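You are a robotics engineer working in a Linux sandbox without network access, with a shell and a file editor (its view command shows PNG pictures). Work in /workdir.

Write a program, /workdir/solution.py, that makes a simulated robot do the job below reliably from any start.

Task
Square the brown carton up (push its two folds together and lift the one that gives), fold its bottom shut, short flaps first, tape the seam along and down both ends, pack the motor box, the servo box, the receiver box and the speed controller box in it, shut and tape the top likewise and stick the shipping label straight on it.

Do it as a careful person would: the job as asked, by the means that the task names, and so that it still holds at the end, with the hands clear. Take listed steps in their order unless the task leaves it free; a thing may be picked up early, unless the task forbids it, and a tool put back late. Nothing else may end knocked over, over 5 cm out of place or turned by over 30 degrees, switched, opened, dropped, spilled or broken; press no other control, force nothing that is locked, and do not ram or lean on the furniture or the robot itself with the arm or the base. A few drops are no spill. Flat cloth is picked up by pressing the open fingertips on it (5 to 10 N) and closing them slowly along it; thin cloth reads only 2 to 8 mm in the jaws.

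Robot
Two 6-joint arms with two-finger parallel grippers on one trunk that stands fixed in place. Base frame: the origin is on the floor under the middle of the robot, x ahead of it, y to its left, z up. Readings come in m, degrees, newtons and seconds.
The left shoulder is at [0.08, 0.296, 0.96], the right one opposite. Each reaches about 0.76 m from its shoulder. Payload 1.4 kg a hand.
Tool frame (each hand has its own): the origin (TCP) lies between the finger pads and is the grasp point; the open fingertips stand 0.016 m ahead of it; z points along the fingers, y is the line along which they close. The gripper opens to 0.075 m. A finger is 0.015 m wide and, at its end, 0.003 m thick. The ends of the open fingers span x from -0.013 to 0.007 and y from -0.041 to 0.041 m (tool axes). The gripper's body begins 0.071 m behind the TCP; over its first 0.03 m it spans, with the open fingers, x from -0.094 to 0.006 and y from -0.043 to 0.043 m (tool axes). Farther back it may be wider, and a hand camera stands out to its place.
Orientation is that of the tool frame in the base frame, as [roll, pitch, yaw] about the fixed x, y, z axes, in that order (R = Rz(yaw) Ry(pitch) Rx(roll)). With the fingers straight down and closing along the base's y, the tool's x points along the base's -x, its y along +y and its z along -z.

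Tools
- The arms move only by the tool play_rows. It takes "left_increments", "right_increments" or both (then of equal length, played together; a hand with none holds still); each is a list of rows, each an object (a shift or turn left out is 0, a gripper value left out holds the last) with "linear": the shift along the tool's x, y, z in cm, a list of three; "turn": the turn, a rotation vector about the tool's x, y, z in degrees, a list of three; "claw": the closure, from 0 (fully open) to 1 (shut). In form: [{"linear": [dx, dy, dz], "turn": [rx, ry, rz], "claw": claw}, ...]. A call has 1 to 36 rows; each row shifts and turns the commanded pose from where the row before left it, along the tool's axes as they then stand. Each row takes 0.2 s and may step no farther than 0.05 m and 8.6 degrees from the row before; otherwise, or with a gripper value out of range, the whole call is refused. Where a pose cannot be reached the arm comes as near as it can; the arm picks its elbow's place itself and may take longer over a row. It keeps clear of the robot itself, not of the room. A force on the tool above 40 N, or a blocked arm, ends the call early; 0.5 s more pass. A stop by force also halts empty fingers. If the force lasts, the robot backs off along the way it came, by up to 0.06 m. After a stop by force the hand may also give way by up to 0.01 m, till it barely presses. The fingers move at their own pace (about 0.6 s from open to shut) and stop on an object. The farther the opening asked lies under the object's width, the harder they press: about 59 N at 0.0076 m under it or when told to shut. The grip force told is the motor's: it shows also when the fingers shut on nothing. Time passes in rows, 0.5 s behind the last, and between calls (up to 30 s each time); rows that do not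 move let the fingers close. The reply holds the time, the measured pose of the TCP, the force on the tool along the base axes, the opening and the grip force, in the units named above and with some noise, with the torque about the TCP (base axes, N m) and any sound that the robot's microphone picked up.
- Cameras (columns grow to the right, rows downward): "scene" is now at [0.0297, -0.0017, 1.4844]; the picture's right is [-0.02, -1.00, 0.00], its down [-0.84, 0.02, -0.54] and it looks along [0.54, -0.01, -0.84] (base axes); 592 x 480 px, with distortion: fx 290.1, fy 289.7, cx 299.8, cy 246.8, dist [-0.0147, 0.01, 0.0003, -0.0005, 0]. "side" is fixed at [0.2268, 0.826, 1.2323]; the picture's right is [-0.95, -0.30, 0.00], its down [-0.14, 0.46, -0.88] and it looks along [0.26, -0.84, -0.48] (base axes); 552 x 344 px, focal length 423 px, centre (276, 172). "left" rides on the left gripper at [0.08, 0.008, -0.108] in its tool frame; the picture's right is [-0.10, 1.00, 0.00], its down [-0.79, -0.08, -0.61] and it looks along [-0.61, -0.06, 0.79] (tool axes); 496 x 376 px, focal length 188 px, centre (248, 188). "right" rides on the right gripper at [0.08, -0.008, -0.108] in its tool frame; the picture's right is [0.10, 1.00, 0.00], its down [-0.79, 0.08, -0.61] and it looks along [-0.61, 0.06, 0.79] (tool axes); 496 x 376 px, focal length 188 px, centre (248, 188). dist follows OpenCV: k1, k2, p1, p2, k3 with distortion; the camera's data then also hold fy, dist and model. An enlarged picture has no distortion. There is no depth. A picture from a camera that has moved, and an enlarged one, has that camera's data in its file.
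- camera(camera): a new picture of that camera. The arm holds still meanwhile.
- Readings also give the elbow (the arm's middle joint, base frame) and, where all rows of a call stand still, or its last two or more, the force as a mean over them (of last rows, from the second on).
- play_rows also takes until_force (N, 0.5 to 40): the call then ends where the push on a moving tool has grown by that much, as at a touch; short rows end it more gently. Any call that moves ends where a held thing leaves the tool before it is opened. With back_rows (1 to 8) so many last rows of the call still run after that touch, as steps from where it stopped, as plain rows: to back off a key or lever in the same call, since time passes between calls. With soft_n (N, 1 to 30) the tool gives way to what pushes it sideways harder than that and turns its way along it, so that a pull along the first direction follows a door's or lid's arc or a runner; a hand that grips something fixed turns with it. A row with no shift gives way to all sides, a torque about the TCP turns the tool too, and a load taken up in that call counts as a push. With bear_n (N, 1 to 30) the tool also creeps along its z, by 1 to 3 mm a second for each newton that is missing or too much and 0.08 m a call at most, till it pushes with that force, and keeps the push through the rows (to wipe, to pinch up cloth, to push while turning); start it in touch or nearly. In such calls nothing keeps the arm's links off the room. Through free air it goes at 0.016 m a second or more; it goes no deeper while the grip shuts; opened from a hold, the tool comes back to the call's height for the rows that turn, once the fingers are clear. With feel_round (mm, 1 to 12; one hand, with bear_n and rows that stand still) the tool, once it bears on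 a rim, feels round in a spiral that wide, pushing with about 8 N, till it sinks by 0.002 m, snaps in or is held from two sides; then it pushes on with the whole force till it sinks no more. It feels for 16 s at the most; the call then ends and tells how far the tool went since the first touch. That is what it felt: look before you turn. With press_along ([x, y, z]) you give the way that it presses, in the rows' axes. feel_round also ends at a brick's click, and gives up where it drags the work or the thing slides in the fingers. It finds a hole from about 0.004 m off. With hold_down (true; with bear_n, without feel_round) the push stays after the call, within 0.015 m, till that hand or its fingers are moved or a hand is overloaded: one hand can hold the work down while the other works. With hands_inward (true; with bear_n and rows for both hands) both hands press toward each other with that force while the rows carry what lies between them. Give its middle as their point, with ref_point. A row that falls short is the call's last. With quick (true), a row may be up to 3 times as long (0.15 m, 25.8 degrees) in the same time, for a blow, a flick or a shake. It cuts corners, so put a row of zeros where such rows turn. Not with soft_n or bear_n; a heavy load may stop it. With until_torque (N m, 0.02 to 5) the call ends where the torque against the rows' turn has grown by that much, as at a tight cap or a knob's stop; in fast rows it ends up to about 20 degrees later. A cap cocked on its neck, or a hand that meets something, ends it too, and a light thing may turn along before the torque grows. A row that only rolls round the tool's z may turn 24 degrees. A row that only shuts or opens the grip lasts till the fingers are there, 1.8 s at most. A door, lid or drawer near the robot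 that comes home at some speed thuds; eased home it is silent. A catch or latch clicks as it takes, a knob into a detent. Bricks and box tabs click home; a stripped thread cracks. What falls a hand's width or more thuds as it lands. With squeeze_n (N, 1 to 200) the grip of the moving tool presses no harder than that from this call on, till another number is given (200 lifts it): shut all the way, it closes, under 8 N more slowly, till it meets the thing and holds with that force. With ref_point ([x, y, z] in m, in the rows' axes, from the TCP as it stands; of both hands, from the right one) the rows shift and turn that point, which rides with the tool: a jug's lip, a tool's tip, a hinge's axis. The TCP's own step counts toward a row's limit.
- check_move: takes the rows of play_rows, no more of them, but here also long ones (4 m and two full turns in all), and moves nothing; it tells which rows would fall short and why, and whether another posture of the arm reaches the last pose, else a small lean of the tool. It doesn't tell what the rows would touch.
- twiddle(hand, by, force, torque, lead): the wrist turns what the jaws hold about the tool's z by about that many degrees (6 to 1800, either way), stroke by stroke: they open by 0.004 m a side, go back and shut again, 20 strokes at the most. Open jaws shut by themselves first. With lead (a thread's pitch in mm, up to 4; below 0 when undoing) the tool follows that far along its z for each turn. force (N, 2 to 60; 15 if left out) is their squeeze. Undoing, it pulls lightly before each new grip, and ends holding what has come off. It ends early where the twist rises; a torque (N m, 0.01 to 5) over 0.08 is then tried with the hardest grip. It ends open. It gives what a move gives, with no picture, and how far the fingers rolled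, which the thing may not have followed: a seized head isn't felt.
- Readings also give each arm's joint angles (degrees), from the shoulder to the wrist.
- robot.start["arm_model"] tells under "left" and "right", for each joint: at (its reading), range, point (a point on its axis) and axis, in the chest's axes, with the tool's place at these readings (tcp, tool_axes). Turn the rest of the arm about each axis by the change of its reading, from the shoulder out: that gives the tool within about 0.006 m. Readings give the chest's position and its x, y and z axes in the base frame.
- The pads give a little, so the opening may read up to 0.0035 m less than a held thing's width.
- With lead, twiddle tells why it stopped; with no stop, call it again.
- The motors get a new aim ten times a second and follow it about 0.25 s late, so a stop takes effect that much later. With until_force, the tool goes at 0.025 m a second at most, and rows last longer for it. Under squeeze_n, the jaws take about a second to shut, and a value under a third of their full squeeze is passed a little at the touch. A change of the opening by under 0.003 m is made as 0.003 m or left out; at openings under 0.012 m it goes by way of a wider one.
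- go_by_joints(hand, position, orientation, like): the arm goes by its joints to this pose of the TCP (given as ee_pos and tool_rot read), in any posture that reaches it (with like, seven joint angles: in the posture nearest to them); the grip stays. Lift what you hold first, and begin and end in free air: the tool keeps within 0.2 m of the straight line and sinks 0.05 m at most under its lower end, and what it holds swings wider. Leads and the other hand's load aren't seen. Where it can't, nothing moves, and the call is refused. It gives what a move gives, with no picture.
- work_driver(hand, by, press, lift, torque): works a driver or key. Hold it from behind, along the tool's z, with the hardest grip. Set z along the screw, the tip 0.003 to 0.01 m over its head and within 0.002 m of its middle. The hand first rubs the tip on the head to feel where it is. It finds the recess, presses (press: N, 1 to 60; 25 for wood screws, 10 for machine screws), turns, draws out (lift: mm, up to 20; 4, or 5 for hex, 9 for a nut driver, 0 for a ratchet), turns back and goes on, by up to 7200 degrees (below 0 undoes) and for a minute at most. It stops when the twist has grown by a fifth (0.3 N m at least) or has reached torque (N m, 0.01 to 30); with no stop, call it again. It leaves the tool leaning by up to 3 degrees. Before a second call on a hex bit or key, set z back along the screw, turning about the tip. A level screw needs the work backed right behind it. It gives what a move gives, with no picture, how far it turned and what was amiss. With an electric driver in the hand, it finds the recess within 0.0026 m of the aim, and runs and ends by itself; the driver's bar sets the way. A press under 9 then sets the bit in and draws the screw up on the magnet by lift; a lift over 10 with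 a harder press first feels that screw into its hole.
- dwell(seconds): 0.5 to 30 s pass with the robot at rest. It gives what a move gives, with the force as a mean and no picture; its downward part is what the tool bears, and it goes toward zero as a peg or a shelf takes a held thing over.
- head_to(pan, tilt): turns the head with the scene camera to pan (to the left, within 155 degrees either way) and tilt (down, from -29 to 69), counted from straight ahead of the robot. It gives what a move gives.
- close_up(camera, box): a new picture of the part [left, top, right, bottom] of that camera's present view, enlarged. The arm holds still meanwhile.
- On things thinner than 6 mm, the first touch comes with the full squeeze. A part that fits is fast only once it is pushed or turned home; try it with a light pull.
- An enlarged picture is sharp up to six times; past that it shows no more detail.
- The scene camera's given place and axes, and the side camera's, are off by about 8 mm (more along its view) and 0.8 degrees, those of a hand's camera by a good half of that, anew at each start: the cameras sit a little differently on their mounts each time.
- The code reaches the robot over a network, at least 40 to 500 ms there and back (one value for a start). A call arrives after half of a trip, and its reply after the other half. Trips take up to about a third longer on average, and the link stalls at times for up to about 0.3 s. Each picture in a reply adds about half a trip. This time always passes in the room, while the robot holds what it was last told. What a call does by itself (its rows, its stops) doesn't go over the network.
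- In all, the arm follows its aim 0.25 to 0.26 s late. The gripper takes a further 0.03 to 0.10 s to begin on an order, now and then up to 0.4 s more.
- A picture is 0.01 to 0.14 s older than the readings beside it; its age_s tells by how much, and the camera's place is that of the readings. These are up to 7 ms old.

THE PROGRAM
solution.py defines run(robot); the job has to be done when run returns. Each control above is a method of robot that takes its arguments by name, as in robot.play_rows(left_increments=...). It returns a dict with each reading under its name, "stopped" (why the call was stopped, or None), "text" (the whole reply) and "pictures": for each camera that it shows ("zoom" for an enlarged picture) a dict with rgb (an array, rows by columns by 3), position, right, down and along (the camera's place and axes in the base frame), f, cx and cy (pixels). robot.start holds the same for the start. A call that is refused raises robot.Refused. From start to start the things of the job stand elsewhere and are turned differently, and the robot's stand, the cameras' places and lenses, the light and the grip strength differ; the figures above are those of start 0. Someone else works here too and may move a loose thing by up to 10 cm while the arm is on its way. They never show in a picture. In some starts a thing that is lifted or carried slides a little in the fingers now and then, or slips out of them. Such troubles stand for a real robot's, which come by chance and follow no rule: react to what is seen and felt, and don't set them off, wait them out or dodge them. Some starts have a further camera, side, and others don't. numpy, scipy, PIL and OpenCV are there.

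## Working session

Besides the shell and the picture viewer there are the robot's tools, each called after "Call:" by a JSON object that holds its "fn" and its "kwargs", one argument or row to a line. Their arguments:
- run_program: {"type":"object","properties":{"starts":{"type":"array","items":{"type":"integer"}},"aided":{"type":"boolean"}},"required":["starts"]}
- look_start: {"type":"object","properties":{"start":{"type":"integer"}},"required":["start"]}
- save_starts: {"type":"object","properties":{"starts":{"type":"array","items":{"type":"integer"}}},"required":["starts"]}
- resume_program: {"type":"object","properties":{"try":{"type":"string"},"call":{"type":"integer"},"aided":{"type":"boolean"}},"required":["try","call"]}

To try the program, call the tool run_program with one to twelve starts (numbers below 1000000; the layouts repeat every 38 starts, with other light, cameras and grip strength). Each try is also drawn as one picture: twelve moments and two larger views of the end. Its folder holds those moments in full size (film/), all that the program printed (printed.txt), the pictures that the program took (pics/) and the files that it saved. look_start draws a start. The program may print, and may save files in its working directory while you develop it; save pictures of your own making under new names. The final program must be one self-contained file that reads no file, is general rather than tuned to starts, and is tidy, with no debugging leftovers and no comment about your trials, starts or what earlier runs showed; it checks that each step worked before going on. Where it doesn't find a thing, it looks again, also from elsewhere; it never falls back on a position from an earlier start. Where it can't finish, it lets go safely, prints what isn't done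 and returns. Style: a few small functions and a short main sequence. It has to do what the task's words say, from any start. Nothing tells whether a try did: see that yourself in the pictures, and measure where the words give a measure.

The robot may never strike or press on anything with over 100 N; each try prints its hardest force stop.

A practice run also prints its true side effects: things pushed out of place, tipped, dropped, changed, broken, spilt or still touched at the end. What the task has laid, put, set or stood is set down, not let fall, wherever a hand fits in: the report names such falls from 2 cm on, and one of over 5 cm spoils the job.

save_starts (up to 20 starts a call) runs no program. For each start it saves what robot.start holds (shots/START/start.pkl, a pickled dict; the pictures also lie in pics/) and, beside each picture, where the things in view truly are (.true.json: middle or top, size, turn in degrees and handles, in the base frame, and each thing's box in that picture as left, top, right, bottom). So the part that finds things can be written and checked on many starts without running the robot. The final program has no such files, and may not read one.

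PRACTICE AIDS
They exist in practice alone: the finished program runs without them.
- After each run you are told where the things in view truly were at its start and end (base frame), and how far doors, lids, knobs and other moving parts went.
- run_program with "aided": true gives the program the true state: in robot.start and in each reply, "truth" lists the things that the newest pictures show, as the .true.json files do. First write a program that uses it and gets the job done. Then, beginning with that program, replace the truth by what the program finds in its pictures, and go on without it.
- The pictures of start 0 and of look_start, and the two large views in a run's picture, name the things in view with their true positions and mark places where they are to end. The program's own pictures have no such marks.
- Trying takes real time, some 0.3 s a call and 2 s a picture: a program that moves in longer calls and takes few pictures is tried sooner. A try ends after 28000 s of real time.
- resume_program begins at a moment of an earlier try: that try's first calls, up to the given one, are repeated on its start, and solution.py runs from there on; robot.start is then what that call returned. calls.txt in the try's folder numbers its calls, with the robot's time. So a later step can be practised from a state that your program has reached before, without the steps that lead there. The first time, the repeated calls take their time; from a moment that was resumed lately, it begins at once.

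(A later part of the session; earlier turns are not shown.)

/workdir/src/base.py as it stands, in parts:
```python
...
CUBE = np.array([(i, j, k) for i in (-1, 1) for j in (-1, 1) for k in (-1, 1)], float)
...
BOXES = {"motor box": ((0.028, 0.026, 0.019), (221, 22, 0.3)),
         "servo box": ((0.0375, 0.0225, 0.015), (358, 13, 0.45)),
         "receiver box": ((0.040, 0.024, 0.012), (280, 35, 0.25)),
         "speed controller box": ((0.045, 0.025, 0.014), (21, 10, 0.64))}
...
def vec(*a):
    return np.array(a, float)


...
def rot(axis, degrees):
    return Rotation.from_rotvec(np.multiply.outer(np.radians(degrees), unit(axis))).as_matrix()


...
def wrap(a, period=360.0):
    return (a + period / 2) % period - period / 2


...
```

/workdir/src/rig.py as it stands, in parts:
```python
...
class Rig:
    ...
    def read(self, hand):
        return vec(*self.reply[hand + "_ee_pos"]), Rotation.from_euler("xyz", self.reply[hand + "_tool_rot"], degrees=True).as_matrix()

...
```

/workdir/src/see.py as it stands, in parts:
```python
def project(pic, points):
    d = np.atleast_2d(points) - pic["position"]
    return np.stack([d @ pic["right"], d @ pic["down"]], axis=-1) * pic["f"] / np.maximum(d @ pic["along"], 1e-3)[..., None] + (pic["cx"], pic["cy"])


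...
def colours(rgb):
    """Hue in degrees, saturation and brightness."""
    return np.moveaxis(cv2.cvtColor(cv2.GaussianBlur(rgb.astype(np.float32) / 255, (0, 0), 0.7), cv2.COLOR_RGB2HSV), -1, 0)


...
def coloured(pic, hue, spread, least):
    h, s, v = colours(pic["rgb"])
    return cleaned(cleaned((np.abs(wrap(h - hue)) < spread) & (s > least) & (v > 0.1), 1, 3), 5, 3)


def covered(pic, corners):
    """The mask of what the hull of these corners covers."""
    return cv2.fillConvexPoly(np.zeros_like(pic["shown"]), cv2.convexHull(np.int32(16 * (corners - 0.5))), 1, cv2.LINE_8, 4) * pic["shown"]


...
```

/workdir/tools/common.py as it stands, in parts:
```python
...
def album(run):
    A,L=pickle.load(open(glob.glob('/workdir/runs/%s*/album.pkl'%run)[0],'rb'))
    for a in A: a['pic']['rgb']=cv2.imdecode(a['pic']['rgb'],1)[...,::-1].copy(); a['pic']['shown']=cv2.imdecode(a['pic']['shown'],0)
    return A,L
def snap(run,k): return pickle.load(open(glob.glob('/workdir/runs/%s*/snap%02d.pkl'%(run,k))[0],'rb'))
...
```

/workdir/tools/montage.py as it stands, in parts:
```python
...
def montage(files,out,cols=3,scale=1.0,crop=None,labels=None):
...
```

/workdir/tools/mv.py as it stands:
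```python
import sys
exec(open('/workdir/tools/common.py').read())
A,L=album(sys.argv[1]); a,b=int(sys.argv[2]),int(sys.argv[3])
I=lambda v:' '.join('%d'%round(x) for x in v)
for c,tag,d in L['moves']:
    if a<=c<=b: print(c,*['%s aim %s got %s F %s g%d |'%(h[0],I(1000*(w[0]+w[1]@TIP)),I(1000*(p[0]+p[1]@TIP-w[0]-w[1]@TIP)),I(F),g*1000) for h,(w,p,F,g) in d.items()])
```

```bash
cd /workdir && cat src/tape.py; cat tools/common.py tools/sub.py
```

```text
# the grip for taping, with the hand's camera toward the roll
TAPING = rot(Y, -10) @ rot(Z, 180)


def gun_grip(gun, grip=TAPING):
    """The hand's pose on the gun's handle, in a grip given as its turn against the gun."""
    roller, axes = gun
    return roller + axes @ vec(-0.21, 0.033, -0.004), axes @ grip @ DOWN


def in_hand(points, grip=TAPING):
    """Points of the gun in the axes of the hand that holds it."""
    p, R = gun_grip((np.zeros(3), LEVEL), grip)
    return (points - p) @ R


def gun_ease(rig, guns, grip):
    return rig.ease("left", [up(gun_grip(gun, grip), height) for gun in guns for height in (0.01, 0.1)], 0.06, ["tape gun", "right", "table"])


def moving_grip(rig, *guns):
    """The grip with the most room at all these places of the gun."""
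    return max([rot(Y, -lean) for lean in range(0, 51, 5)] + [TAPING], key=lambda grip: min(gun_ease(rig, guns, grip), 0.03))


def gun_balls(grip=TAPING):
    return np.column_stack([in_hand(GUN_BALLS[:, :3], grip), GUN_BALLS[:, 3]])


def take_gun(rig, grip):
    park(rig, ["left"])
    gun = find(rig, "tape gun")
    rig.travel("left", up(gun_grip(gun, grip), 0.07), opening=0.06)
    gun = spot_handle(rig.picture("left"), gun)
    if gun is None:
        raise Trouble("the tape gun has been moved")
    rig.home, pose = rig.home or gun, gun_grip(gun, grip)
    pick_up(rig, "left", "tape gun", pose, gun_balls(grip), 0.021)
    rig.weight["left"] = 4.0, in_hand(vec(-0.125, 0.04, 0), grip)
    must(rig, {"left": [up(pose, 0.1)]}, step=0.02)


def put_gun(rig, gun, grip):
    set_down(rig, "left", gun_grip(gun, grip))
    note(rig, "tape gun", gun)


def gun_rests(rig, home):
    """Places for the gun at which the hand can take it either way round, the handiest first."""
    front, _, left = rig.edges
    others = rig.things["feeder"] + rig.things["card"] + [(vec(*rig.station, TABLE), LEVEL, vec(0.3, 0.2, 0.1))]
    others += [block for name in BOXES for block in rig.things.get(name, ())]
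    for spot, turn in itertools.product(table_spots(rig, vec(0.36, 0.42), 0.05), (0, -10, 10)):
        axes = rot(Z, heading(spot - vec(0.06, 0.3, 0)) + 85 + turn)
        gun = spot + 0.029 * Z - axes @ vec(-0.21, 0.033, 0), axes
        hub = gun[0] + axes @ HUB_PLACE
        if hub[0] > front + 0.065 and hub[1] < left - 0.09 and clearance(np.column_stack([gun[0] + GUN_BALLS[:, :3] @ axes.T, GUN_BALLS[:, 3]]), others) > 0.015:
            if gun_ease(rig, [gun], TAPING) > 0.02 and gun_ease(rig, [gun, home], moving_grip(rig, gun, home)) > 0.004:
                yield gun


def move_gun(rig, goal, slack):
    def there():
        park(rig)
        roller, axes = find(rig, "tape gun")
        return np.linalg.norm(roller - goal[0] + (axes - goal[1]) @ HUB_PLACE) < slack and np.linalg.norm(turn_of(axes.T @ goal[1])) < 10

    def act():
        grip = moving_grip(rig, rig.seen["tape gun"], goal)
        take_gun(rig, grip)
        put_gun(rig, goal, grip)
    persist(rig, there, act, "the tape gun does not come to its place")


def ready_gun(rig):
    """Lays the gun across, so that the hand can take it in the turned grip."""
    park(rig)
    rig.rest = next(gun_rests(rig, find(rig, "tape gun")), None)
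    if rig.rest is None:
        raise Trouble("there is no room to turn the tape gun")
    move_gun(rig, rig.rest, 0.03)


def return_gun(rig):
    move_gun(rig, rig.home, 0.03)


def holding(rig, height, down=0.0, back=0.0, dip=0.0):
    """The right hand's aim with its open fingers on both long flaps, near the far end. dip: how far the left finger is turned down."""
    top, s, n = stance(rig, HINGE[rig.roll] + 0.007)
    lean = rot(Z, -122) @ s
    R = frame(-Z * cosd(70) - lean * sind(70), x=lean) @ rot(Z, -dip)
    return loaded("right", at(top + 0.058 * s - 0.008 * n + height * Z, R), -down * Z - back * s)


def hold_flaps(rig):
    """Presses the long flaps shut, the left one first, lest a fingertip get under it."""
    rig.travel("right", holding(rig, 0.085, dip=12), opening=OPEN)
    expect_flaps(rig, 0, 90)
    must(rig, {"right": [holding(rig, 0.06, dip=12), holding(rig, 0.03, 4, dip=12), holding(rig, 0.012, 7, dip=10), holding(rig, 0.003, 10), holding(rig, 0, 15, 2)]}, step=0.02)
    follow_carton(rig, 0.03)


def roller_at(rig, along, height, tilt, ahead=0.0, down=0.0):
    """The left hand's aim for the gun's roller at a place by the seam, pushing ahead and down."""
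    top, s, n = stance(rig, HINGE[rig.roll] + 0.002)
    nose = -Z * cosd(tilt) - s * sind(tilt)
    gun = top + along * s + height * Z, np.column_stack([nose, np.cross(nose, n), -n])
    return loaded("left", gun_grip(gun), ahead * s - down * Z, in_hand(np.zeros(3)))


def taping_room(rig, place, yaw):
    """The least room that the carton, the arms and the gun would have while taping at a place."""
    trial, fixed, rooms = copy.copy(rig), FIXED + rig.things["feeder"] + rig.things["card"], []
    for trial.roll in HINGE:
        trial.carton = np.r_[place, yaw, 90, np.zeros(8)]
        points = (-0.15, -0.02, -8), (-0.14, -0.04, -8), (-0.118, 0.022, -8), (0.135, -0.008, 55), (0.118, -0.06, 55), (0.16, -0.06, 35)
        left = np.array([joints_for("left", *roller_at(trial, *point)) for point in points])
        right = np.array([joints_for("right", *pose) for pose in (holding(trial, 0), holding(trial, 0.085), long_tip(trial, "right", 0, 0.07, 0.038))])
        balls, (middle, s, n) = arm_balls("left", left, 0.02, gun_balls()), stance(trial, TABLE + 0.05)
        rooms += [clearance(balls, fixed).min(), clearance(balls[:3], [], arm_balls("right", right, OPEN)[0]).min() - 0.015, 2 * leeway(left), 2 * leeway(right),
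                  clearance(np.r_[middle, 0.12][None], fixed)]
    return min(rooms)


def choose_station(rig):
    """Settles where the carton stands while it is shut and taped, and the heading of its seam."""
    near = rolling_place(rig)[0]
    trials = [(vec(x, y), yaw) for x in np.arange(near, max(near, 0.44) + 0.011, 0.01) for y in np.arange(0, 0.11, 0.02) for yaw in range(24, 46, 3)]
    rig.station, rig.seam = max(trials, key=lambda trial: taping_room(rig, *trial))


def roller_place(rig):
    """Where the roller is: along the seam, across it and over it."""
    (p, R), (top, s, n) = rig.pose("left"), stance(rig, HINGE[rig.roll] + 0.002)
    return (p + R @ in_hand(np.zeros(3)) - top) @ np.column_stack([s, n, Z])


def roll_tape(rig, shift, *legs):
    """Leads the roller along legs of way points, shifted along and across the seam, and steers it back onto the seam after each."""
    _, s, n = stance(rig)
    for leg in legs:
        rig.move({"left": [(p + shift[0] * s + shift[1] * n, R) for p, R in [roller_at(rig, *point) for point in leg]]}, step=0.009, turn=5)
        shift[1] -= np.clip(0.7 * roller_place(rig)[1], -0.008, 0.008)


def clamp(rig, back, height, ahead=0.0, down=0.0):
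    """The right hand's aim with one finger on the taped seam and the other behind the near end wall."""
    top, s, n = stance(rig, HINGE[rig.roll] + 0.002)
    R = frame(s * sind(30) - Z * cosd(30), x=n)
    point = TIP + 0.039 * np.sign(R[:, 1] @ s) * Y
    return loaded("right", at(top - (0.0464 + back) * s + height * Z, R, point), ahead * s - down * Z, point)


def start_strip(rig, shift):
    """Rolls the tape up the near end and onto the held flaps, and takes the holding hand away. Tells whether it has taken."""
    rig.travel("left", roller_at(rig, -0.15, -0.02, -8))
    rig.heard = ""
    roll_tape(rig, shift, [(-0.14, -0.04, -8)], [(-0.116, -0.04, -8, 5)])
    shift[0] = np.clip(roller_place(rig)[0] + 0.12, -0.01, 0.025)
    roll_tape(rig, shift, [(-0.12, -0.04, -8, 4.5), (-0.12, -0.002, -8, 4.5), (-0.12, 0.012, -8, 4), (-0.114, 0.024, -8, 2), (-0.092, 0.024, -6)])
    for height in (0.034, 0.044):
        if roller_place(rig)[0] < shift[0] - 0.106:
            roll_tape(rig, shift, [(-0.088, height, -6)])
    roll_tape(rig, shift, [(-0.088, 0.012, -6, 0, 2)])
    if roller_place(rig)[0] < shift[0] - 0.104:
        return False
    roll_tape(rig, shift, [(-0.085, 0.012, -6, 0, 8)], [(-0.063, 0.012, -2, 0, 8)])
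    p, R = rig.pose("right")
    must(rig, {"right": [(p + 0.035 * Z, R), (p + 0.06 * Z + 0.12 * stance(rig)[2], R)]})
    return "rip" in rig.heard and "snap" not in rig.heard


def finish_strip(rig, shift):
    """Rolls the tape along the seam and down the far end, where the blade cuts it as the gun is tilted."""
    roll_tape(rig, shift, [(-0.005, 0.012, 8, 0, 8)], [(0.055, 0.012, 25, 0, 8)])
    follow_carton(rig, 0.03)
    rig.travel("right", clamp(rig, 0.02, 0.03))
    rig.move({"right": [clamp(rig, 0.01, 0.005), clamp(rig, 0, 0, 0, 10)]}, step=0.01)
    roll_tape(rig, shift, [(0.075, 0.012, 40, 0, 5), (0.085, 0.012, 52, 0, 2)])
    level = roller_place(rig)[2]
    for along in np.arange(0.112, 0.16, 0.006):
        roll_tape(rig, shift, [(along, level - 0.024, 55)])
        if roller_place(rig)[2] < level - 0.014:
            break
    shift[0] = roller_place(rig)[0] - 0.12
    rig.move({"right": [clamp(rig, 0, 0, 4, 10)]})
    roll_tape(rig, shift, [(0.12, -0.022, 55), (0.12, -0.03, 55, -3)], [(0.12, -0.061, 55, -5)])
    for tilt in (45, 35, 28, 21):
        if "snap" not in rig.heard:
            roll_tape(rig, shift, [(0.12, -0.061, tilt, -5)])
    roll_tape(rig, shift, [(0.125, -0.06, 38), (0.145, -0.055, 38)])
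    rig.move({"right": [clamp(rig, 0, 0, 0, 5), clamp(rig, 0.01, 0.03), clamp(rig, 0.03, 0.06)]})


def run_tape(rig):
    fold_long_flaps(rig)
    take_gun(rig, TAPING)
    if follow_carton(rig, 0.11) > 0.012:
        raise Trouble("the carton has been moved")
    hold_flaps(rig)
    shift = np.zeros(2)
    if start_strip(rig, shift):
        finish_strip(rig, shift)
    else:
        rig.move({"left": [up(rig.pose("left"), 0.03), roller_at(rig, -0.15, 0.04, -8)]}, step=0.02)
        rig.move({"right": [up(rig.pose("right"), 0.07)]})
        expect_flaps(rig, 0, 55)
    park(rig, ["right"])
    put_gun(rig, rig.rest, TAPING)


def taped(rig):
    """Whether the seam and the near end below it are of a fuller colour than the card beside them."""
    find_carton(rig)
    top, s, n = stance(rig, HINGE[rig.roll] + 0.002)
    pic = rig.picture("scene", top, 0.2)
    line = np.array([top + along * s for along in np.linspace(-0.095, 0.095, 12)] + [top - 0.109 * s - depth * Z for depth in (0.012, 0.022)])

    def fullness(side):
        u, v = project(pic, line + side * n).astype(int).T
        return colours(pic["rgb"])[1][v, u]
    bare = np.minimum(fullness(-0.055), fullness(0.055))
    return (np.minimum(fullness(-0.005), fullness(0.005)) > bare + 0.12).sum() >= len(line) - 1


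def tape_seam(rig):
    persist(rig, lambda: taped(rig), lambda: run_tape(rig), "the tape does not hold", 3)


def turn_upright(rig):
    roll_to(rig, 180, rolling_place(rig) + (0.03, 0))
    roll_to(rig, 270, packing_place(rig))
    move_carton(rig, packing_place(rig), 90)


def packing_place(rig):
    return vec(max(0.38, rig.edges[0] + 0.065), 0.0)


def slot_grip(name):
    """The lean and the offset with which a box is held for its place in the carton."""
    _, where, along = SLOTS[name]
    return 6 + 150 * (where + along), along, 0


def slot_way(rig, name, shift=0.0):
    """The right hand's poses from over the carton down to a box's place in it."""
    floor, s, n = stance(rig, TABLE + 0.0075)
    (lane, where, _), (lean, along, _), half = SLOTS[name], slot_grip(name), rig.seen[name][2]
    poses = []
    for height, out, extra in ((0.19, 1, 18 - lean), (0.12, 1, (18 - lean) / 4), (0.075, 1, 0), (0.048, 0.15, 0), (0.004, 0, 0)):
        axes = rot(Z, rig.carton[2]) @ rot(X, -9 if lane > 0 else 7 * (1 - out)) @ rot(Y, -extra)
        middle = floor + (half[2] + height) * Z + (lane + out * (0.008 - 0.75 * lane)) * n + (where + shift - out * (where + along - 0.015) * (out == 1 or where > 0)) * s
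        poses.append(box_grip((middle, axes, half), lean, along))
    return poses


def in_carton(rig, name):
    """Whether the right hand's camera sees a box of this colour in the carton."""
    floor, s, n = stance(rig, TABLE + 0.02)
    rig.travel("right", slot_way(rig, name)[0])
    pic = rig.picture("right", floor, 0.16)
    inside = covered(pic, project(pic, floor + CUBE * (0.103, 0.073, 0.015) @ np.array([s, n, Z])))
    return (coloured(pic, *BOXES[name][1]) & inside).sum() * pixel_size(pic, floor) ** 2 > 0.0006


def pack_box(rig, name):
    def grip(block):
        return best_grip(rig, "right", name, block, [slot_grip(name)])
    flap_angles(rig, 2, -90, 30)
    for _ in range(2):
        if not grip(find(rig, name)):
            shift_box(rig, name, [("right", vec(0.36, -0.34), grip)])
            park(rig)
    if not grip(rig.seen[name]):
        raise Trouble("the %s cannot be taken" % name)
    take_box(rig, "right", name, *grip(rig.seen[name]))
    way = slot_way(rig, name)
    rig.travel("right", way[0])
    must(rig, {"right": way[1:-1]}, step=0.015)
    for shift in (0, -0.008, 0.008):
        over, place = slot_way(rig, name, shift)[-2:]
        rig.move({"right": [over]})
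        rig.move({"right": [place]}, step=0.01, until_force=14)
        if rig.pose("right")[0][2] < place[0][2] + 0.008:
            break
    release(rig, "right", 0.011)
    rig.move({"right": way[-2::-1]}, step=0.025)


def pack(rig):
    for name in SLOTS:
        persist(rig, lambda: in_carton(rig, name), lambda: pack_box(rig, name), "the %s does not get into the carton" % name)
import sys,pickle,json,glob
sys.path.insert(0,'/workdir/tools')
exec(open('/workdir/src/base.py').read()); exec(open('/workdir/src/see.py').read())
from PIL import Image,ImageDraw
from montage import montage
from truth import truth
np.set_printoptions(precision=4,suppress=True,linewidth=200)
def load(png):
    p=json.load(open(png[:-4]+'.json')); p={k:(np.array(v) if isinstance(v,list) else v) for k,v in p.items()}
    p['rgb']=np.array(Image.open(png).convert('RGB')); return p
def start(i): return pickle.load(open(f'/workdir/shots/{i}/start.pkl','rb'))
def ortho(pic,z=0.72,x0=0.1,x1=0.95,y0=-0.65,y1=0.8,res=0.003):
    xs=np.arange(x1,x0,-res); ys=np.arange(y1,y0,-res)
    G=np.stack(np.meshgrid(xs,ys,[z],indexing='ij'),-1).reshape(-1,3)
    uv=project(pic,G).reshape(len(xs),len(ys),2).astype(np.float32)-0.5
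    return cv2.remap(pic['rgb'],uv[...,0],uv[...,1],cv2.INTER_CUBIC)
exec(open('/workdir/src/body.py').read())
def Rrpy(a): return Rotation.from_euler('xyz',a,degrees=True).as_matrix()
def draw_balls(im,pic,Bs,col=(0,255,0)):
    uv=project(pic,Bs[:,:3]); z=(Bs[:,:3]-pic['position'])@pic['along']
    for (u,v),r,zz in zip(uv,Bs[:,3],z):
        if zz>0.03: cv2.circle(im,(int(u),int(v)),int(r*pic['f']/zz),col,1,cv2.LINE_AA)

exec(open('/workdir/src/rig.py').read())
exec(open('/workdir/src/carton.py').read())
def draw(E,panels,scale=1):
    im=cv2.resize(E.pic['rgb'],None,fx=scale,fy=scale); P,_=E.samples(panels,0.004)
    for u,v in project(E.pic,P)*scale: cv2.circle(im,(int(u),int(v)),1,(0,255,0),-1)
    return Image.fromarray(im)
exec(open('/workdir/src/look.py').read())
def album(run):
    A,L=pickle.load(open(glob.glob('/workdir/runs/%s*/album.pkl'%run)[0],'rb'))
    for a in A: a['pic']['rgb']=cv2.imdecode(a['pic']['rgb'],1)[...,::-1].copy(); a['pic']['shown']=cv2.imdecode(a['pic']['shown'],0)
    return A,L
def snap(run,k): return pickle.load(open(glob.glob('/workdir/runs/%s*/snap%02d.pkl'%(run,k))[0],'rb'))
np.set_printoptions(legacy='1.25')
def sub(f,a,b):
    f='/workdir/src/%s.py'%f; s=open(f).read(); assert s.count(a)==1,(f,a,s.count(a)); open(f,'w').write(s.replace(a,b))
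def redef(f,name,new):
    import re
    f='/workdir/src/%s.py'%f; s=open(f).read()
    m=re.search(r'^def %s\(.*?(?=^\n\n(?:def|class|#|[A-Z]) ?|\Z)'%name,s,re.S|re.M); assert m,name
    s=s[:m.start()]+(new.strip('\n')+'\n' if new else '')+s[m.end()+(0 if new else 2):]; open(f,'w').write(s)
def add(f,new):
    open('/workdir/src/%s.py'%f,'a').write('\n\n'+new.strip('\n')+'\n')
```

```bash
cd /workdir && cat > /tmp/a.py <<'E'
exec(open('/workdir/tools/common.py').read())
ims=[]
for r in ('090_start15','090_start22','090_start32'):
    A,L=album(r)
    for a in A:
        if a['tag']=='pack' and a['camera']=='right' and a['pic']['rgb'].shape[0]>0:
            print(r,a['call'],a['pic']['rgb'].shape,round(a['pic']['f']))
    P=[a for a in A if a['tag']=='pack' and a['camera']=='right' and a['pic']['f']>200]
    ims+= [Image.fromarray(P[0]['pic']['rgb']), Image.fromarray(coloured(P[0]['pic'],*BOXES['speed controller box'][1])*255).convert('RGB'),Image.fromarray(P[-1]['pic']['rgb'])]
montage(ims,'/workdir/v/b.png',3,0.7)
E
python3 /tmp/a.py
```

```text
090_start15 345 (376, 496, 3) 188
090_start15 346 (376, 496, 3) 377
090_start15 348 (376, 496, 3) 188
090_start15 349 (376, 496, 3) 380
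090_start15 356 (376, 496, 3) 188
090_start15 357 (376, 496, 3) 387
090_start15 370 (376, 496, 3) 188
090_start15 371 (376, 496, 3) 383
090_start15 373 (376, 496, 3) 188
090_start15 374 (376, 496, 3) 386
090_start15 380 (376, 496, 3) 188
090_start15 381 (376, 496, 3) 345
090_start15 394 (376, 496, 3) 188
090_start15 395 (376, 496, 3) 386
090_start15 397 (376, 496, 3) 188
090_start15 398 (376, 496, 3) 394
090_start15 405 (376, 496, 3) 188
090_start15 406 (376, 496, 3) 371
090_start15 419 (376, 496, 3) 188
090_start15 420 (376, 496, 3) 392
090_start22 335 (376, 496, 3) 188
090_start22 336 (376, 496, 3) 361
090_start22 338 (376, 496, 3) 188
090_start22 339 (376, 496, 3) 362
090_start22 345 (376, 496, 3) 188
090_start22 346 (376, 496, 3) 356
090_start22 359 (376, 496, 3) 188
090_start22 360 (376, 496, 3) 364
090_start22 362 (376, 496, 3) 188
090_start22 363 (376, 496, 3) 366
090_start22 369 (376, 496, 3) 188
090_start22 370 (376, 496, 3) 329
090_start22 383 (376, 496, 3) 188
090_start22 384 (376, 496, 3) 368
090_start22 386 (376, 496, 3) 188
090_start22 387 (376, 496, 3) 372
090_start22 393 (376, 496, 3) 188
090_start22 394 (376, 496, 3) 340
090_start22 407 (376, 496, 3) 188
090_start22 408 (376, 496, 3) 374
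090_start32 300 (376, 496, 3) 188
090_start32 301 (376, 496, 3) 371
090_start32 303 (376, 496, 3) 188
090_start32 304 (376, 496, 3) 372
090_start32 310 (376, 496, 3) 188
090_start32 311 (376, 496, 3) 329
090_start32 325 (376, 496, 3) 188
090_start32 326 (376, 496, 3) 371
090_start32 339 (376, 496, 3) 188
090_start32 340 (376, 496, 3) 369
090_start32 342 (376, 496, 3) 188
090_start32 343 (376, 496, 3) 372
090_start32 349 (376, 496, 3) 188
090_start32 350 (376, 496, 3) 334
090_start32 367 (376, 496, 3) 188
090_start32 368 (376, 496, 3) 369
090_start32 370 (376, 496, 3) 188
090_start32 371 (376, 496, 3) 378
090_start32 377 (376, 496, 3) 188
090_start32 378 (376, 496, 3) 347
090_start32 391 (376, 496, 3) 188
090_start32 392 (376, 496, 3) 377
```

View /workdir/v/b.png

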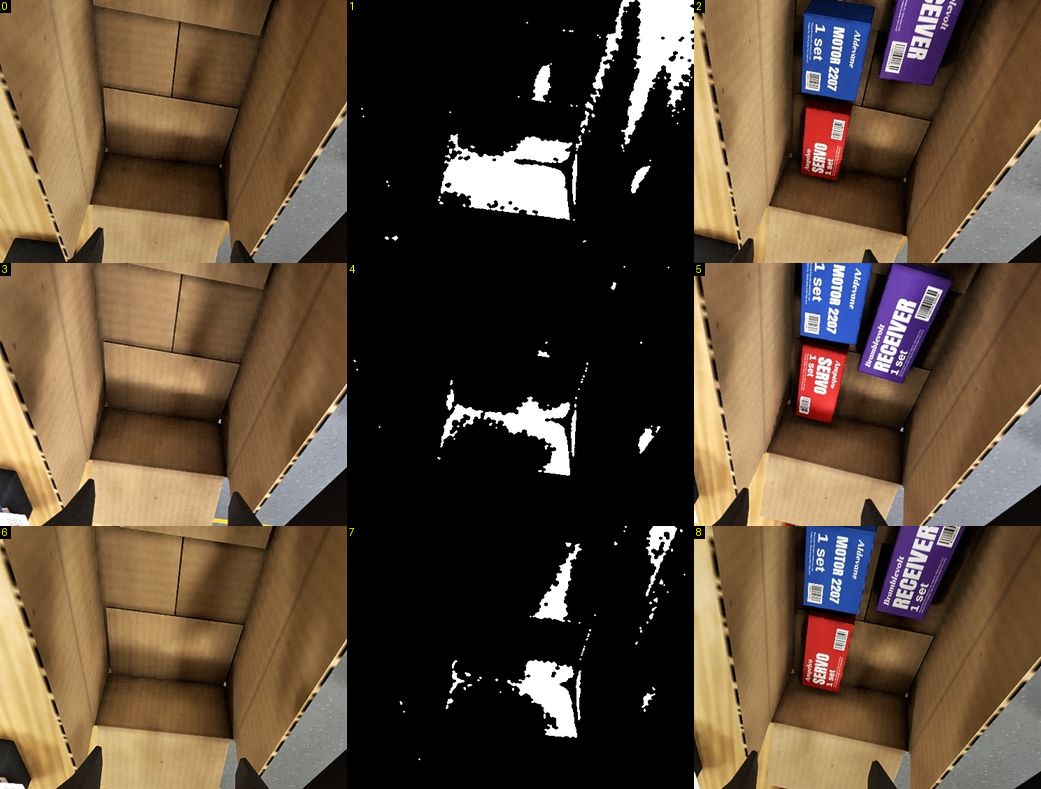

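```bash
cd /workdir && cat > /tmp/a.py <<'E'
exec(open('/workdir/tools/common.py').read())
import os
for d in sorted(glob.glob('/workdir/runs/0[6-9]*/album.pkl')):
    r=d.split('/')[-2]
    try: A,L=album(r)
    except Exception as e: continue
    for a in A:
        t=a['truth'].get('speed controller box') if a.get('truth') else None
        if a['camera']!='scene' and a['pic']['f']>200 and a['tag'] in('pack','clear_table'):
            pic=a['pic']; h,s,v=colours(pic['rgb'])
            m=coloured(pic,*BOXES['speed controller box'][1])>0
            if t and m.sum()>500:
                c=covered(pic,project(pic,vec(*t['centre'])+CUBE*(0.045,0.025,0.014)@rot(Z,t['yaw']).T))>0
                if (m&c).sum()>1500:
                    print(r,a['call'],'BOX h',np.percentile(h[m&c],[10,50,90]).round(),'s',np.percentile(s[m&c],[10,50,90]).round(2),'v',np.percentile(v[m&c],[10,50,90]).round(2))
            if a['tag']=='pack' and m.sum()>1500 and not t:
                print(r,a['call'],'card h',np.percentile(h[m],[10,50,90]).round(),'s',np.percentile(s[m],[10,50,90]).round(2),'v',np.percentile(v[m],[50,90,99]).round(2))
E
python3 /tmp/a.py | awk 'NR%2==0' | head -70
```

```text
078_start15 156 BOX h [19. 28. 30.] s [0.71 0.77 0.85] v [0.86 0.99 1.  ]
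090_start15 134 BOX h [13. 17. 28.] s [0.72 0.84 0.94] v [0.62 0.8  0.97]
090_start15 357 BOX h [11. 26. 28.] s [0.69 0.73 0.97] v [0.46 0.99 1.  ]
090_start22 137 BOX h [22. 28. 30.] s [0.72 0.77 0.8 ] v [0.86 0.99 1.  ]
090_start5 143 BOX h [13. 18. 25.] s [0.79 0.87 0.96] v [0.44 0.69 0.98]
```

```bash
cd /workdir && cat > /tmp/a.py <<'E'
exec(open('/workdir/tools/common.py').read())
for d in sorted(glob.glob('/workdir/runs/0[6-9]*/album.pkl')):
    r=d.split('/')[-2]
    try: A,L=album(r)
    except Exception as e: continue
    out=[]
    for a in A:
        if a['camera']=='right' and a['pic']['f']>200 and a['tag'] in('pack',):
            pic=a['pic']; h,s,v=colours(pic['rgb'])
            m=coloured(pic,*BOXES['speed controller box'][1])>0
            if m.sum()>1500: out.append((a['call'],int(m.sum()),*np.percentile(v[m],[50,90,99]).round(2), np.median(v).round(2)))
    if out: print(r,*out,sep='\n   ')
E
python3 /tmp/a.py | head -70
```

```text
090_start15
   (346, 28833, 0.32, 0.4, 0.42, 0.49)
   (349, 27423, 0.33, 0.42, 0.45, 0.51)
   (357, 6208, 0.51, 1.0, 1.0, 0.81)
   (371, 32072, 0.34, 0.41, 0.43, 0.48)
   (374, 29108, 0.33, 0.41, 0.43, 0.49)
   (381, 22580, 0.98, 1.0, 1.0, 0.88)
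   (395, 27090, 0.29, 0.41, 0.43, 0.49)
   (398, 25780, 0.28, 0.43, 0.45, 0.51)
   (420, 18580, 0.23, 0.38, 0.42, 0.5)
090_start22
   (336, 7605, 0.21, 0.31, 0.36, 0.52)
   (339, 7217, 0.21, 0.29, 0.36, 0.5)
   (360, 10768, 0.21, 0.35, 0.38, 0.46)
   (363, 10328, 0.2, 0.32, 0.36, 0.46)
   (370, 7762, 0.36, 0.4, 0.51, 0.77)
   (384, 9975, 0.18, 0.29, 0.36, 0.46)
   (387, 10301, 0.17, 0.27, 0.36, 0.48)
   (394, 15017, 0.98, 1.0, 1.0, 0.83)
   (408, 7815, 0.17, 0.26, 0.3, 0.54)
090_start32
   (301, 10599, 0.29, 0.36, 0.41, 0.52)
   (304, 12256, 0.31, 0.39, 0.42, 0.53)
   (311, 6021, 0.51, 0.77, 0.98, 0.86)
   (326, 1957, 0.38, 0.6, 0.71, 0.79)
   (340, 21616, 0.3, 0.38, 0.41, 0.47)
   (343, 17148, 0.28, 0.4, 0.42, 0.49)
   (368, 15718, 0.23, 0.36, 0.4, 0.45)
   (371, 12766, 0.23, 0.4, 0.42, 0.52)
   (378, 2487, 0.46, 0.53, 0.56, 0.85)
   (392, 11308, 0.2, 0.33, 0.38, 0.49)
```

```bash
cd /workdir && sed -n '/== 11/,$p' runs/090_start32/printed.txt | cut -c1-220; python3 tools/mv.py 090_start32 349 368; python3 tools/mv.py 090_start32 393 425
```

```text
== 11 spread_short_flaps done: call 297, clock 818, cpu 9
   #306 carton r270 406 3 94 90 | -60 -63 s0.12 err 3 4 0 0 ?
   #307 note servo box [ 0.6563 -0.2833  0.735 ] [-9.  7.  0.] -2
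   #321 note servo box [ 0.394 -0.384  0.735] [-271.  -94.    0.] -68
   #323 note servo box [ 0.4026 -0.3773  0.735 ] [-2.  6.  0.] 1
   #345 carton r270 404 6 94 90 | -60 -57 s0.11 err -2 5 0 -1 ?
   #359 pack stopped in row 4 (right hand): the force on the tool changed by as much as was asked; the commanded pose now lies on the row's lin
   #361 pack stopped in row 4 (right hand): the force on the tool changed by as much as was asked; the commanded pose now lies on the row's lin
   #363 pack stopped in row 4 (right hand): the force on the tool changed by as much as was asked; the commanded pose now lies on the row's lin
   #373 carton r270 408 5 94 90 | -57 -63 s0.11 err 4 5 0 -1 ?
   #374 note motor box [ 0.4064 -0.3064  0.739 ] [-2.  6.  0.] 0
   #375 note motor box [ 0.4064 -0.3064  0.739 ] [-2.  6.  0.] 0
== 12 pack done: call 392, clock 1001, cpu 16
   #394 carton r270 405 4 96 92 | -57 -63 s0.10 err 0 3 0 1 ?
   #399 fold_short_flaps stopped in row 6 (left hand): the force on the tool passed its limit at 62 N (the readings are from after the stop); the commanded
once more, since a hand was stopped
   #404 carton r270 405 6 95 90 | -15 -18 s0.08 err -1 3 0 -1 ?
   #409 fold_short_flaps stopped in row 4 (left hand): the force on the tool passed its limit at 44 N (the readings are from after the stop); the commanded
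once more, since a hand was stopped
   #415 carton r270 405 8 95 90 | -15 -15 s0.09 err -1 4 0 -1 ?
   #420 fold_short_flaps stopped in row 4 (left hand): the force on the tool passed its limit at 56 N (the readings are from after the stop); the commanded
once more, since a hand was stopped
   #426 carton r270 405 10 94 90 | -15 -15 s0.09 err -1 3 0 -1 ?
FAILED in fold_short_flaps call 426 File "solution.py", line 1799, in run | File "solution.py", line 1301, in fold_short_flaps | File "solution.py", line 912, in persist | raise Trouble(what) | <run_path>.Trouble: the sh
351 r aim 550 -312 769 got 2 2 2 F -3 1 1 g72 |
352 r aim 549 -313 767 got 0 2 -1 F 7 0 -1 g72 |
353 r aim 549 -313 727 got 0 2 1 F -10 0 2 g72 |
354 r aim 548 -313 727 got 0 2 1 F 5 0 2 g44 |
355 r aim 550 -312 789 got -1 2 -2 F -7 1 -1 g45 |
356 r aim 403 20 934 got 1 4 2 F -2 -2 0 g43 |
357 r aim 379 -18 784 got 0 2 0 F 5 5 -1 g43 |
358 r aim 379 -18 784 got 1 3 1 F -2 -2 0 g43 |
359 r aim 374 -18 740 got 2 1 30 F -3 -3 1 g43 |
360 r aim 380 -26 784 got 1 1 -1 F 4 4 -2 g43 |
361 r aim 375 -26 740 got 3 0 29 F -4 -3 0 g43 |
362 r aim 378 -10 784 got 1 1 0 F 3 2 -1 g43 |
363 r aim 374 -10 740 got 4 -1 26 F 0 2 1 g43 |
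364 r aim 378 -11 766 got 0 1 1 F -4 -2 1 g54 |
365 r aim 403 20 934 got 2 0 -3 F -2 -2 -3 g54 |
366 r aim 403 20 934 got 2 0 -3 F 1 0 0 g54 |
393 r aim 82 -546 1004 got 2 0 -3 F 2 -2 2 g61 |
395 r aim 428 -215 830 got 0 0 -4 F 3 -1 0 g75 |
396 l aim 383 223 830 got 1 -2 1 F 3 2 0 g75 |
398 l aim 390 153 856 got -2 4 -3 F -2 1 -3 g75 | r aim 420 -146 856 got 1 -4 -3 F -1 -1 -2 g75 |
399 l aim 400 50 826 got -13 70 39 F -6 1 -1 g74 | r aim 410 -43 826 got 3 -68 39 F 6 -2 2 g75 |
400 l aim 82 546 1004 got 5 -3 -13 F 0 -2 -3 g75 |
401 l aim 82 546 1004 got -1 0 -1 F 0 0 -2 g75 |
402 r aim 82 -546 1004 got 2 2 -14 F 0 -3 2 g75 |
403 r aim 82 -546 1004 got 1 0 0 F 0 0 -2 g75 |
405 r aim 418 -148 873 got 0 -1 0 F -7 -1 -1 g75 |
406 l aim 393 159 873 got -1 2 0 F 1 0 2 g75 |
408 l aim 395 136 872 got -1 2 0 F -4 2 2 g75 | r aim 416 -125 872 got 0 0 1 F 2 -2 2 g75 |
409 l aim 402 52 826 got -7 70 41 F -1 2 3 g75 | r aim 409 -41 826 got 6 -67 41 F 3 -2 4 g75 |
410 l aim 82 546 1004 got 3 -2 -10 F 2 3 0 g75 |
411 l aim 82 546 1004 got 0 0 0 F 0 0 -2 g75 |
413 r aim 82 -546 1004 got 3 1 -12 F 0 0 -2 g75 |
414 r aim 82 -546 1004 got 0 2 0 F 0 1 -3 g75 |
416 r aim 417 -143 875 got 0 0 0 F -4 0 -2 g75 |
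417 l aim 392 159 875 got -1 1 -3 F -4 -1 0 g75 |
419 l aim 394 138 872 got -1 0 -2 F -3 2 0 g75 | r aim 415 -122 872 got -1 0 0 F 3 -1 1 g75 |
420 l aim 401 55 826 got -10 70 38 F -5 2 0 g75 | r aim 409 -39 826 got 4 -69 41 F 2 -2 3 g75 |
421 l aim 82 546 1004 got 2 -3 -15 F 1 2 1 g75 |
422 l aim 82 546 1004 got -1 1 0 F 2 1 -2 g75 |
424 r aim 82 -546 1004 got 1 2 -15 F 1 -2 0 g75 |
425 r aim 82 -546 1004 got 0 0 0 F -1 0 -2 g75 |
```

```bash
cd /workdir && cat > /tmp/a.py <<'E'
exec(open('/workdir/tools/common.py').read())
for r in ('090_start15','090_start22','090_start32'):
    A,L=album(r)
    S=snap(r,12); x=S['rig']['carton']; print(r,x.round(3))
    for a in A:
        if a['tag'] in('pack','fold_short_flaps') and a['call']>290 and a['camera']=='right' and a['pic']['f']>200 or a['tag']=='fold_short_flaps' and a['call']>290:
            T=a['truth']; c=T.get('brown carton')
            if not c: continue
            R=rot(Z,c['yaw']); 
            print(a['call'],a['tag'][:5],'carton',np.round(c['centre'],3),round(c['yaw']),*[(n[:5],(1000*(vec(*T[n]['centre'])-(x[0],x[1],0.7275))@rot(Z,x[2])).round().tolist(),round(wrap(T[n]['yaw']-x[2],180)),T[n].get('tilt')) for n in BOXES if n in T])
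print(T['receiver box'])
E
python3 /tmp/a.py | cut -c1-260
```

```text
090_start15 [  0.379   0.002  91.297  90.     90.     90.     87.     78.      0.      0.    -57.    -57.   ]
346 pack carton [0.459 0.001 0.772] -89 ('motor', [-276.0, -184.0, 11.0], -12, 0) ('servo', [-378.0, -59.0, 7.0], -16, 0) ('recei', [-347.0, 20.0, 4.0], 22, 0) ('speed', [-354.0, 96.0, 6.0], 16, 0)
349 pack carton [0.459 0.001 0.772] -89 ('motor', [-276.0, -184.0, 11.0], -12, 0) ('servo', [-378.0, -59.0, 7.0], -16, 0) ('recei', [-347.0, 20.0, 4.0], 22, 0) ('speed', [-354.0, 96.0, 6.0], 16, 0)
357 pack carton [0.459 0.001 0.772] -89 ('motor', [-276.0, -184.0, 11.0], -12, 0) ('servo', [-378.0, -59.0, 7.0], -16, 0) ('recei', [-347.0, 20.0, 4.0], 22, 0) ('speed', [-354.0, 96.0, 6.0], 16, 0)
371 pack carton [0.458 0.002 0.772] -89 ('motor', [-276.0, -184.0, 11.0], -12, 0) ('servo', [65.0, -33.0, 14.0], 0, 0) ('recei', [-347.0, 20.0, 4.0], 22, 0) ('speed', [-354.0, 96.0, 6.0], 16, 0)
374 pack carton [0.458 0.002 0.772] -89 ('motor', [-276.0, -184.0, 11.0], -12, 0) ('servo', [65.0, -33.0, 14.0], 0, 0) ('recei', [-347.0, 20.0, 4.0], 22, 0) ('speed', [-354.0, 96.0, 6.0], 16, 0)
381 pack carton [0.458 0.002 0.772] -89 ('motor', [-276.0, -184.0, 11.0], -12, 0) ('servo', [65.0, -33.0, 14.0], 0, 0) ('recei', [-347.0, 20.0, 4.0], 22, 0) ('speed', [-354.0, 96.0, 6.0], 16, 0)
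395 pack carton [0.456 0.004 0.772] -88 ('motor', [-276.0, -184.0, 11.0], -12, 0) ('servo', [66.0, -31.0, 14.0], 1, 0) ('recei', [-46.0, 30.0, 11.0], 2, 0) ('speed', [-354.0, 96.0, 6.0], 16, 0)
398 pack carton [0.456 0.004 0.772] -88 ('motor', [-276.0, -184.0, 11.0], -12, 0) ('servo', [66.0, -31.0, 14.0], 1, 0) ('recei', [-46.0, 30.0, 11.0], 2, 0) ('speed', [-354.0, 96.0, 6.0], 16, 0)
406 pack carton [0.456 0.004 0.772] -88 ('motor', [-276.0, -184.0, 11.0], -12, 0) ('servo', [66.0, -31.0, 14.0], 1, 0) ('recei', [-46.0, 30.0, 11.0], 2, 0) ('speed', [-354.0, 96.0, 6.0], 16, 0)
420 pack carton [0.456 0.004 0.772] -88 ('motor', [-15.0, -33.0, 17.0], 1, 5) ('servo', [66.0, -31.0, 14.0], 1, 0) ('recei', [-46.0, 30.0, 11.0], 2, 0) ('speed', [-354.0, 96.0, 6.0], 16, 0)
423 fold_ carton [0.456 0.004 0.772] -88 ('motor', [-15.0, -33.0, 17.0], 1, 5) ('servo', [66.0, -31.0, 14.0], 1, 0) ('recei', [-46.0, 30.0, 11.0], 2, 0) ('speed', [-354.0, 96.0, 6.0], 16, 0)
426 fold_ carton [0.456 0.004 0.772] -88 ('motor', [-15.0, -33.0, 17.0], 1, 5) ('servo', [66.0, -31.0, 14.0], 1, 0) ('recei', [-46.0, 30.0, 11.0], 2, 0) ('speed', [-354.0, 96.0, 6.0], 16, 0)
434 fold_ carton [0.455 0.006 0.772] -87 ('motor', [-14.0, -32.0, 17.0], 3, 5) ('servo', [67.0, -28.0, 14.0], 2, 0) ('recei', [-46.0, 31.0, 11.0], 3, 0) ('speed', [-354.0, 96.0, 6.0], 16, 0)
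440 fold_ carton [0.455 0.006 0.772] -87 ('motor', [-14.0, -32.0, 17.0], 3, 5) ('servo', [67.0, -28.0, 14.0], 2, 0) ('recei', [-46.0, 31.0, 11.0], 3, 0) ('speed', [-354.0, 96.0, 6.0], 16, 0)
448 fold_ carton [0.455 0.006 0.772] -87 ('motor', [-14.0, -32.0, 17.0], 3, 5) ('servo', [67.0, -28.0, 14.0], 2, 0) ('recei', [-46.0, 31.0, 11.0], 3, 0) ('speed', [-354.0, 96.0, 6.0], 16, 0)
090_start22 [  0.381   0.004  93.925  92.     90.     90.     90.     90.      0.      0.    -63.    -57.   ]
336 pack carton [ 0.46  -0.001  0.772] -88 ('motor', [-383.0, -3.0, 11.0], -26, 0) ('servo', [-321.0, -146.0, 7.0], -54, 0) ('recei', [-287.0, 9.0, 4.0], -61, 0) ('speed', [-415.0, 79.0, 6.0], 33, 0)
339 pack carton [ 0.46  -0.001  0.772] -88 ('motor', [-383.0, -3.0, 11.0], -26, 0) ('servo', [-321.0, -146.0, 7.0], -54, 0) ('recei', [-287.0, 9.0, 4.0], -61, 0) ('speed', [-415.0, 79.0, 6.0], 33, 0)
346 pack carton [ 0.46  -0.001  0.772] -88 ('motor', [-383.0, -3.0, 11.0], -26, 0) ('servo', [-321.0, -146.0, 7.0], -54, 0) ('recei', [-287.0, 9.0, 4.0], -61, 0) ('speed', [-415.0, 79.0, 6.0], 33, 0)
360 pack carton [0.459 0.001 0.772] -87 ('motor', [-383.0, -3.0, 11.0], -26, 0) ('servo', [54.0, -38.0, 14.0], -2, 0) ('recei', [-287.0, 9.0, 4.0], -61, 0) ('speed', [-415.0, 79.0, 6.0], 33, 0)
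363 pack carton [0.459 0.001 0.772] -87 ('motor', [-383.0, -3.0, 11.0], -26, 0) ('servo', [54.0, -38.0, 14.0], -2, 0) ('recei', [-287.0, 9.0, 4.0], -61, 0) ('speed', [-415.0, 79.0, 6.0], 33, 0)
370 pack carton [0.459 0.001 0.772] -87 ('motor', [-383.0, -3.0, 11.0], -26, 0) ('servo', [54.0, -38.0, 14.0], -2, 0) ('recei', [-287.0, 9.0, 4.0], -61, 0) ('speed', [-415.0, 79.0, 6.0], 33, 0)
384 pack carton [0.458 0.006 0.772] -87 ('motor', [-383.0, -3.0, 11.0], -26, 0) ('servo', [59.0, -37.0, 14.0], -2, 0) ('recei', [-1.0, 25.0, 11.0], -5, 0) ('speed', [-415.0, 79.0, 6.0], 33, 0)
387 pack carton [0.458 0.006 0.772] -87 ('motor', [-383.0, -3.0, 11.0], -26, 0) ('servo', [59.0, -37.0, 14.0], -2, 0) ('recei', [-1.0, 25.0, 11.0], -5, 0) ('speed', [-415.0, 79.0, 6.0], 33, 0)
394 pack carton [0.458 0.006 0.772] -87 ('motor', [-383.0, -3.0, 11.0], -26, 0) ('servo', [59.0, -37.0, 14.0], -2, 0) ('recei', [-1.0, 25.0, 11.0], -5, 0) ('speed', [-415.0, 79.0, 6.0], 33, 0)
408 pack carton [0.459 0.006 0.772] -87 ('motor', [-18.0, -37.0, 17.0], 1, 5) ('servo', [58.0, -38.0, 14.0], -1, 0) ('recei', [-2.0, 24.0, 11.0], -4, 0) ('speed', [-415.0, 79.0, 6.0], 33, 0)
410 fold_ carton [0.459 0.006 0.772] -87 ('motor', [-18.0, -37.0, 17.0], 1, 5) ('servo', [58.0, -38.0, 14.0], -1, 0) ('recei', [-2.0, 24.0, 11.0], -4, 0) ('speed', [-415.0, 79.0, 6.0], 33, 0)
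413 fold_ carton [0.459 0.006 0.772] -87 ('motor', [-18.0, -37.0, 17.0], 1, 5) ('servo', [58.0, -38.0, 14.0], -1, 0) ('recei', [-2.0, 24.0, 11.0], -4, 0) ('speed', [-415.0, 79.0, 6.0], 33, 0)
421 fold_ carton [0.457 0.007 0.772] -86 ('motor', [-18.0, -35.0, 17.0], 2, 5) ('servo', [58.0, -35.0, 14.0], 0, 0) ('recei', [-3.0, 26.0, 11.0], -3, 0) ('speed', [-415.0, 79.0, 6.0], 33, 0)
090_start32 [  0.408   0.005  94.268  90.     90.     90.     90.     87.      0.      0.    -57.    -63.   ]
301 pack carton [0.479 0.003 0.772] -86 ('motor', [-316.0, 24.0, 11.0], -79, 0) ('servo', [-313.0, -234.0, 7.0], -10, 0) ('recei', [-346.0, -100.0, 4.0], -47, 0) ('speed', [-26.0, -313.0, 6.0], -88, 0)
304 pack carton [0.479 0.003 0.772] -86 ('motor', [-316.0, 24.0, 11.0], -79, 0) ('servo', [-313.0, -234.0, 7.0], -10, 0) ('recei', [-346.0, -100.0, 4.0], -47, 0) ('speed', [-26.0, -313.0, 6.0], -88, 0)
311 pack carton [0.479 0.003 0.772] -86 ('motor', [-316.0, 24.0, 11.0], -79, 0) ('servo', [-313.0, -234.0, 7.0], -10, 0) ('recei', [-346.0, -100.0, 4.0], -47, 0) ('speed', [-26.0, -313.0, 6.0], -88, 0)
326 pack carton [0.479 0.003 0.772] -86 ('motor', [-316.0, 24.0, 11.0], -79, 0) ('servo', [-386.0, 32.0, 7.0], -77, 0) ('recei', [-346.0, -100.0, 4.0], -47, 0) ('speed', [-26.0, -313.0, 6.0], -88, 0)
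340 pack carton [0.482 0.006 0.772] -85 ('motor', [-316.0, 24.0, 11.0], -79, 0) ('servo', [56.0, -29.0, 14.0], -1, 0) ('recei', [-346.0, -100.0, 4.0], -47, 0) ('speed', [-26.0, -313.0, 6.0], -88, 0)
343 pack carton [0.482 0.006 0.772] -85 ('motor', [-316.0, 24.0, 11.0], -79, 0) ('servo', [56.0, -29.0, 14.0], -1, 0) ('recei', [-346.0, -100.0, 4.0], -47, 0) ('speed', [-26.0, -313.0, 6.0], -88, 0)
350 pack carton [0.482 0.006 0.772] -85 ('motor', [-316.0, 24.0, 11.0], -79, 0) ('servo', [56.0, -29.0, 14.0], -1, 0) ('recei', [-346.0, -100.0, 4.0], -47, 0) ('speed', [-26.0, -313.0, 6.0], -88, 0)
368 pack carton [0.481 0.006 0.772] -85 ('motor', [-316.0, 24.0, 11.0], -79, 0) ('servo', [56.0, -29.0, 14.0], -1, 0) ('recei', [-32.0, 34.0, 11.0], -1, 5) ('speed', [-26.0, -313.0, 6.0], -88, 0)
371 pack carton [0.481 0.006 0.772] -85 ('motor', [-316.0, 24.0, 11.0], -79, 0) ('servo', [56.0, -29.0, 14.0], -1, 0) ('recei', [-32.0, 34.0, 11.0], -1, 5) ('speed', [-26.0, -313.0, 6.0], -88, 0)
378 pack carton [0.481 0.006 0.772] -85 ('motor', [-316.0, 24.0, 11.0], -79, 0) ('servo', [56.0, -29.0, 14.0], -1, 0) ('recei', [-32.0, 34.0, 11.0], -1, 5) ('speed', [-26.0, -313.0, 6.0], -88, 0)
392 pack carton [0.482 0.006 0.772] -85 ('motor', [-21.0, -31.0, 17.0], 1, 5) ('servo', [56.0, -29.0, 14.0], -1, 0) ('recei', [-33.0, 34.0, 11.0], -1, 5) ('speed', [-26.0, -313.0, 6.0], -88, 0)
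394 fold_ carton [0.482 0.006 0.772] -85 ('motor', [-21.0, -31.0, 17.0], 1, 5) ('servo', [56.0, -29.0, 14.0], -1, 0) ('recei', [-33.0, 34.0, 11.0], -1, 5) ('speed', [-26.0, -313.0, 6.0], -88, 0)
397 fold_ carton [0.482 0.006 0.772] -85 ('motor', [-21.0, -31.0, 17.0], 1, 5) ('servo', [56.0, -29.0, 14.0], -1, 0) ('recei', [-33.0, 34.0, 11.0], -1, 5) ('speed', [-26.0, -313.0, 6.0], -88, 0)
404 fold_ carton [0.483 0.009 0.772] -84 ('motor', [-18.0, -31.0, 17.0], 2, 5) ('servo', [58.0, -29.0, 14.0], 0, 0) ('recei', [-30.0, 33.0, 11.0], 0, 5) ('speed', [-26.0, -313.0, 6.0], -88, 0)
407 fold_ carton [0.483 0.009 0.772] -84 ('motor', [-18.0, -31.0, 17.0], 2, 5) ('servo', [58.0, -29.0, 14.0], 0, 0) ('recei', [-30.0, 33.0, 11.0], 0, 5) ('speed', [-26.0, -313.0, 6.0], -88, 0)
415 fold_ carton [0.482 0.01  0.772] -84 ('motor', [-16.0, -31.0, 17.0], 1, 5) ('servo', [60.0, -28.0, 14.0], 0, 0) ('recei', [-29.0, 34.0, 11.0], 0, 5) ('speed', [-26.0, -313.0, 6.0], -88, 0)
418 fold_ carton [0.482 0.01  0.772] -84 ('motor', [-16.0, -31.0, 17.0], 1, 5) ('servo', [60.0, -28.0, 14.0], 0, 0) ('recei', [-29.0, 34.0, 11.0], 0, 5) ('speed', [-26.0, -313.0, 6.0], -88, 0)
426 fold_ carton [0.482 0.012 0.772] -85 ('motor', [-14.0, -31.0, 17.0], 1, 5) ('servo', [61.0, -29.0, 14.0], 0, 0) ('recei', [-26.0, 33.0, 11.0], 0, 5) ('speed', [-26.0, -313.0, 6.0], -88, 0)
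{'name': 'receiver box', 'centre': [0.377, -0.024, 0.739], 'size': [0.08, 0.048, 0.024], 'yaw': -86.0, 'tilt': 5, 'foot_top_z': [0.723, 0.754]}
```

```bash
cd /workdir && cat > /tmp/a.py <<'E'
exec(open('/workdir/tools/common.py').read())
A,L=album('090_start32')
ims=[Image.fromarray(a['pic']['rgb']) for a in A if a['call'] in (297,345,373,394,404,426)]
montage(ims,'/workdir/v/b.png',3,0.8)
for a in A:
    if a['call'] in (297,345,373,394,404,426): print(a['call'],[(n[13:],t.get('now')) for n,t in a['truth'].items() if n.startswith('brown')])
E
python3 /tmp/a.py; ls runs/090_start32; grep -i "flap" runs/090_start32/*.txt | grep -v printed | head
```

```text
297 [('', None), ('inside', None)]
345 [('', None), ('inside', None)]
373 [('', None), ('inside', None)]
394 [('', None), ('inside', None)]
404 [('', None), ('inside', None)]
426 [('', None), ('inside', None)]
album.pkl
calls.txt
film
film.png
pics
printed.txt
snap01.pkl
snap02.pkl
snap03.pkl
snap04.pkl
snap05.pkl
snap06.pkl
snap07.pkl
snap08.pkl
snap09.pkl
snap10.pkl
snap11.pkl
snap12.pkl
solution.py
```

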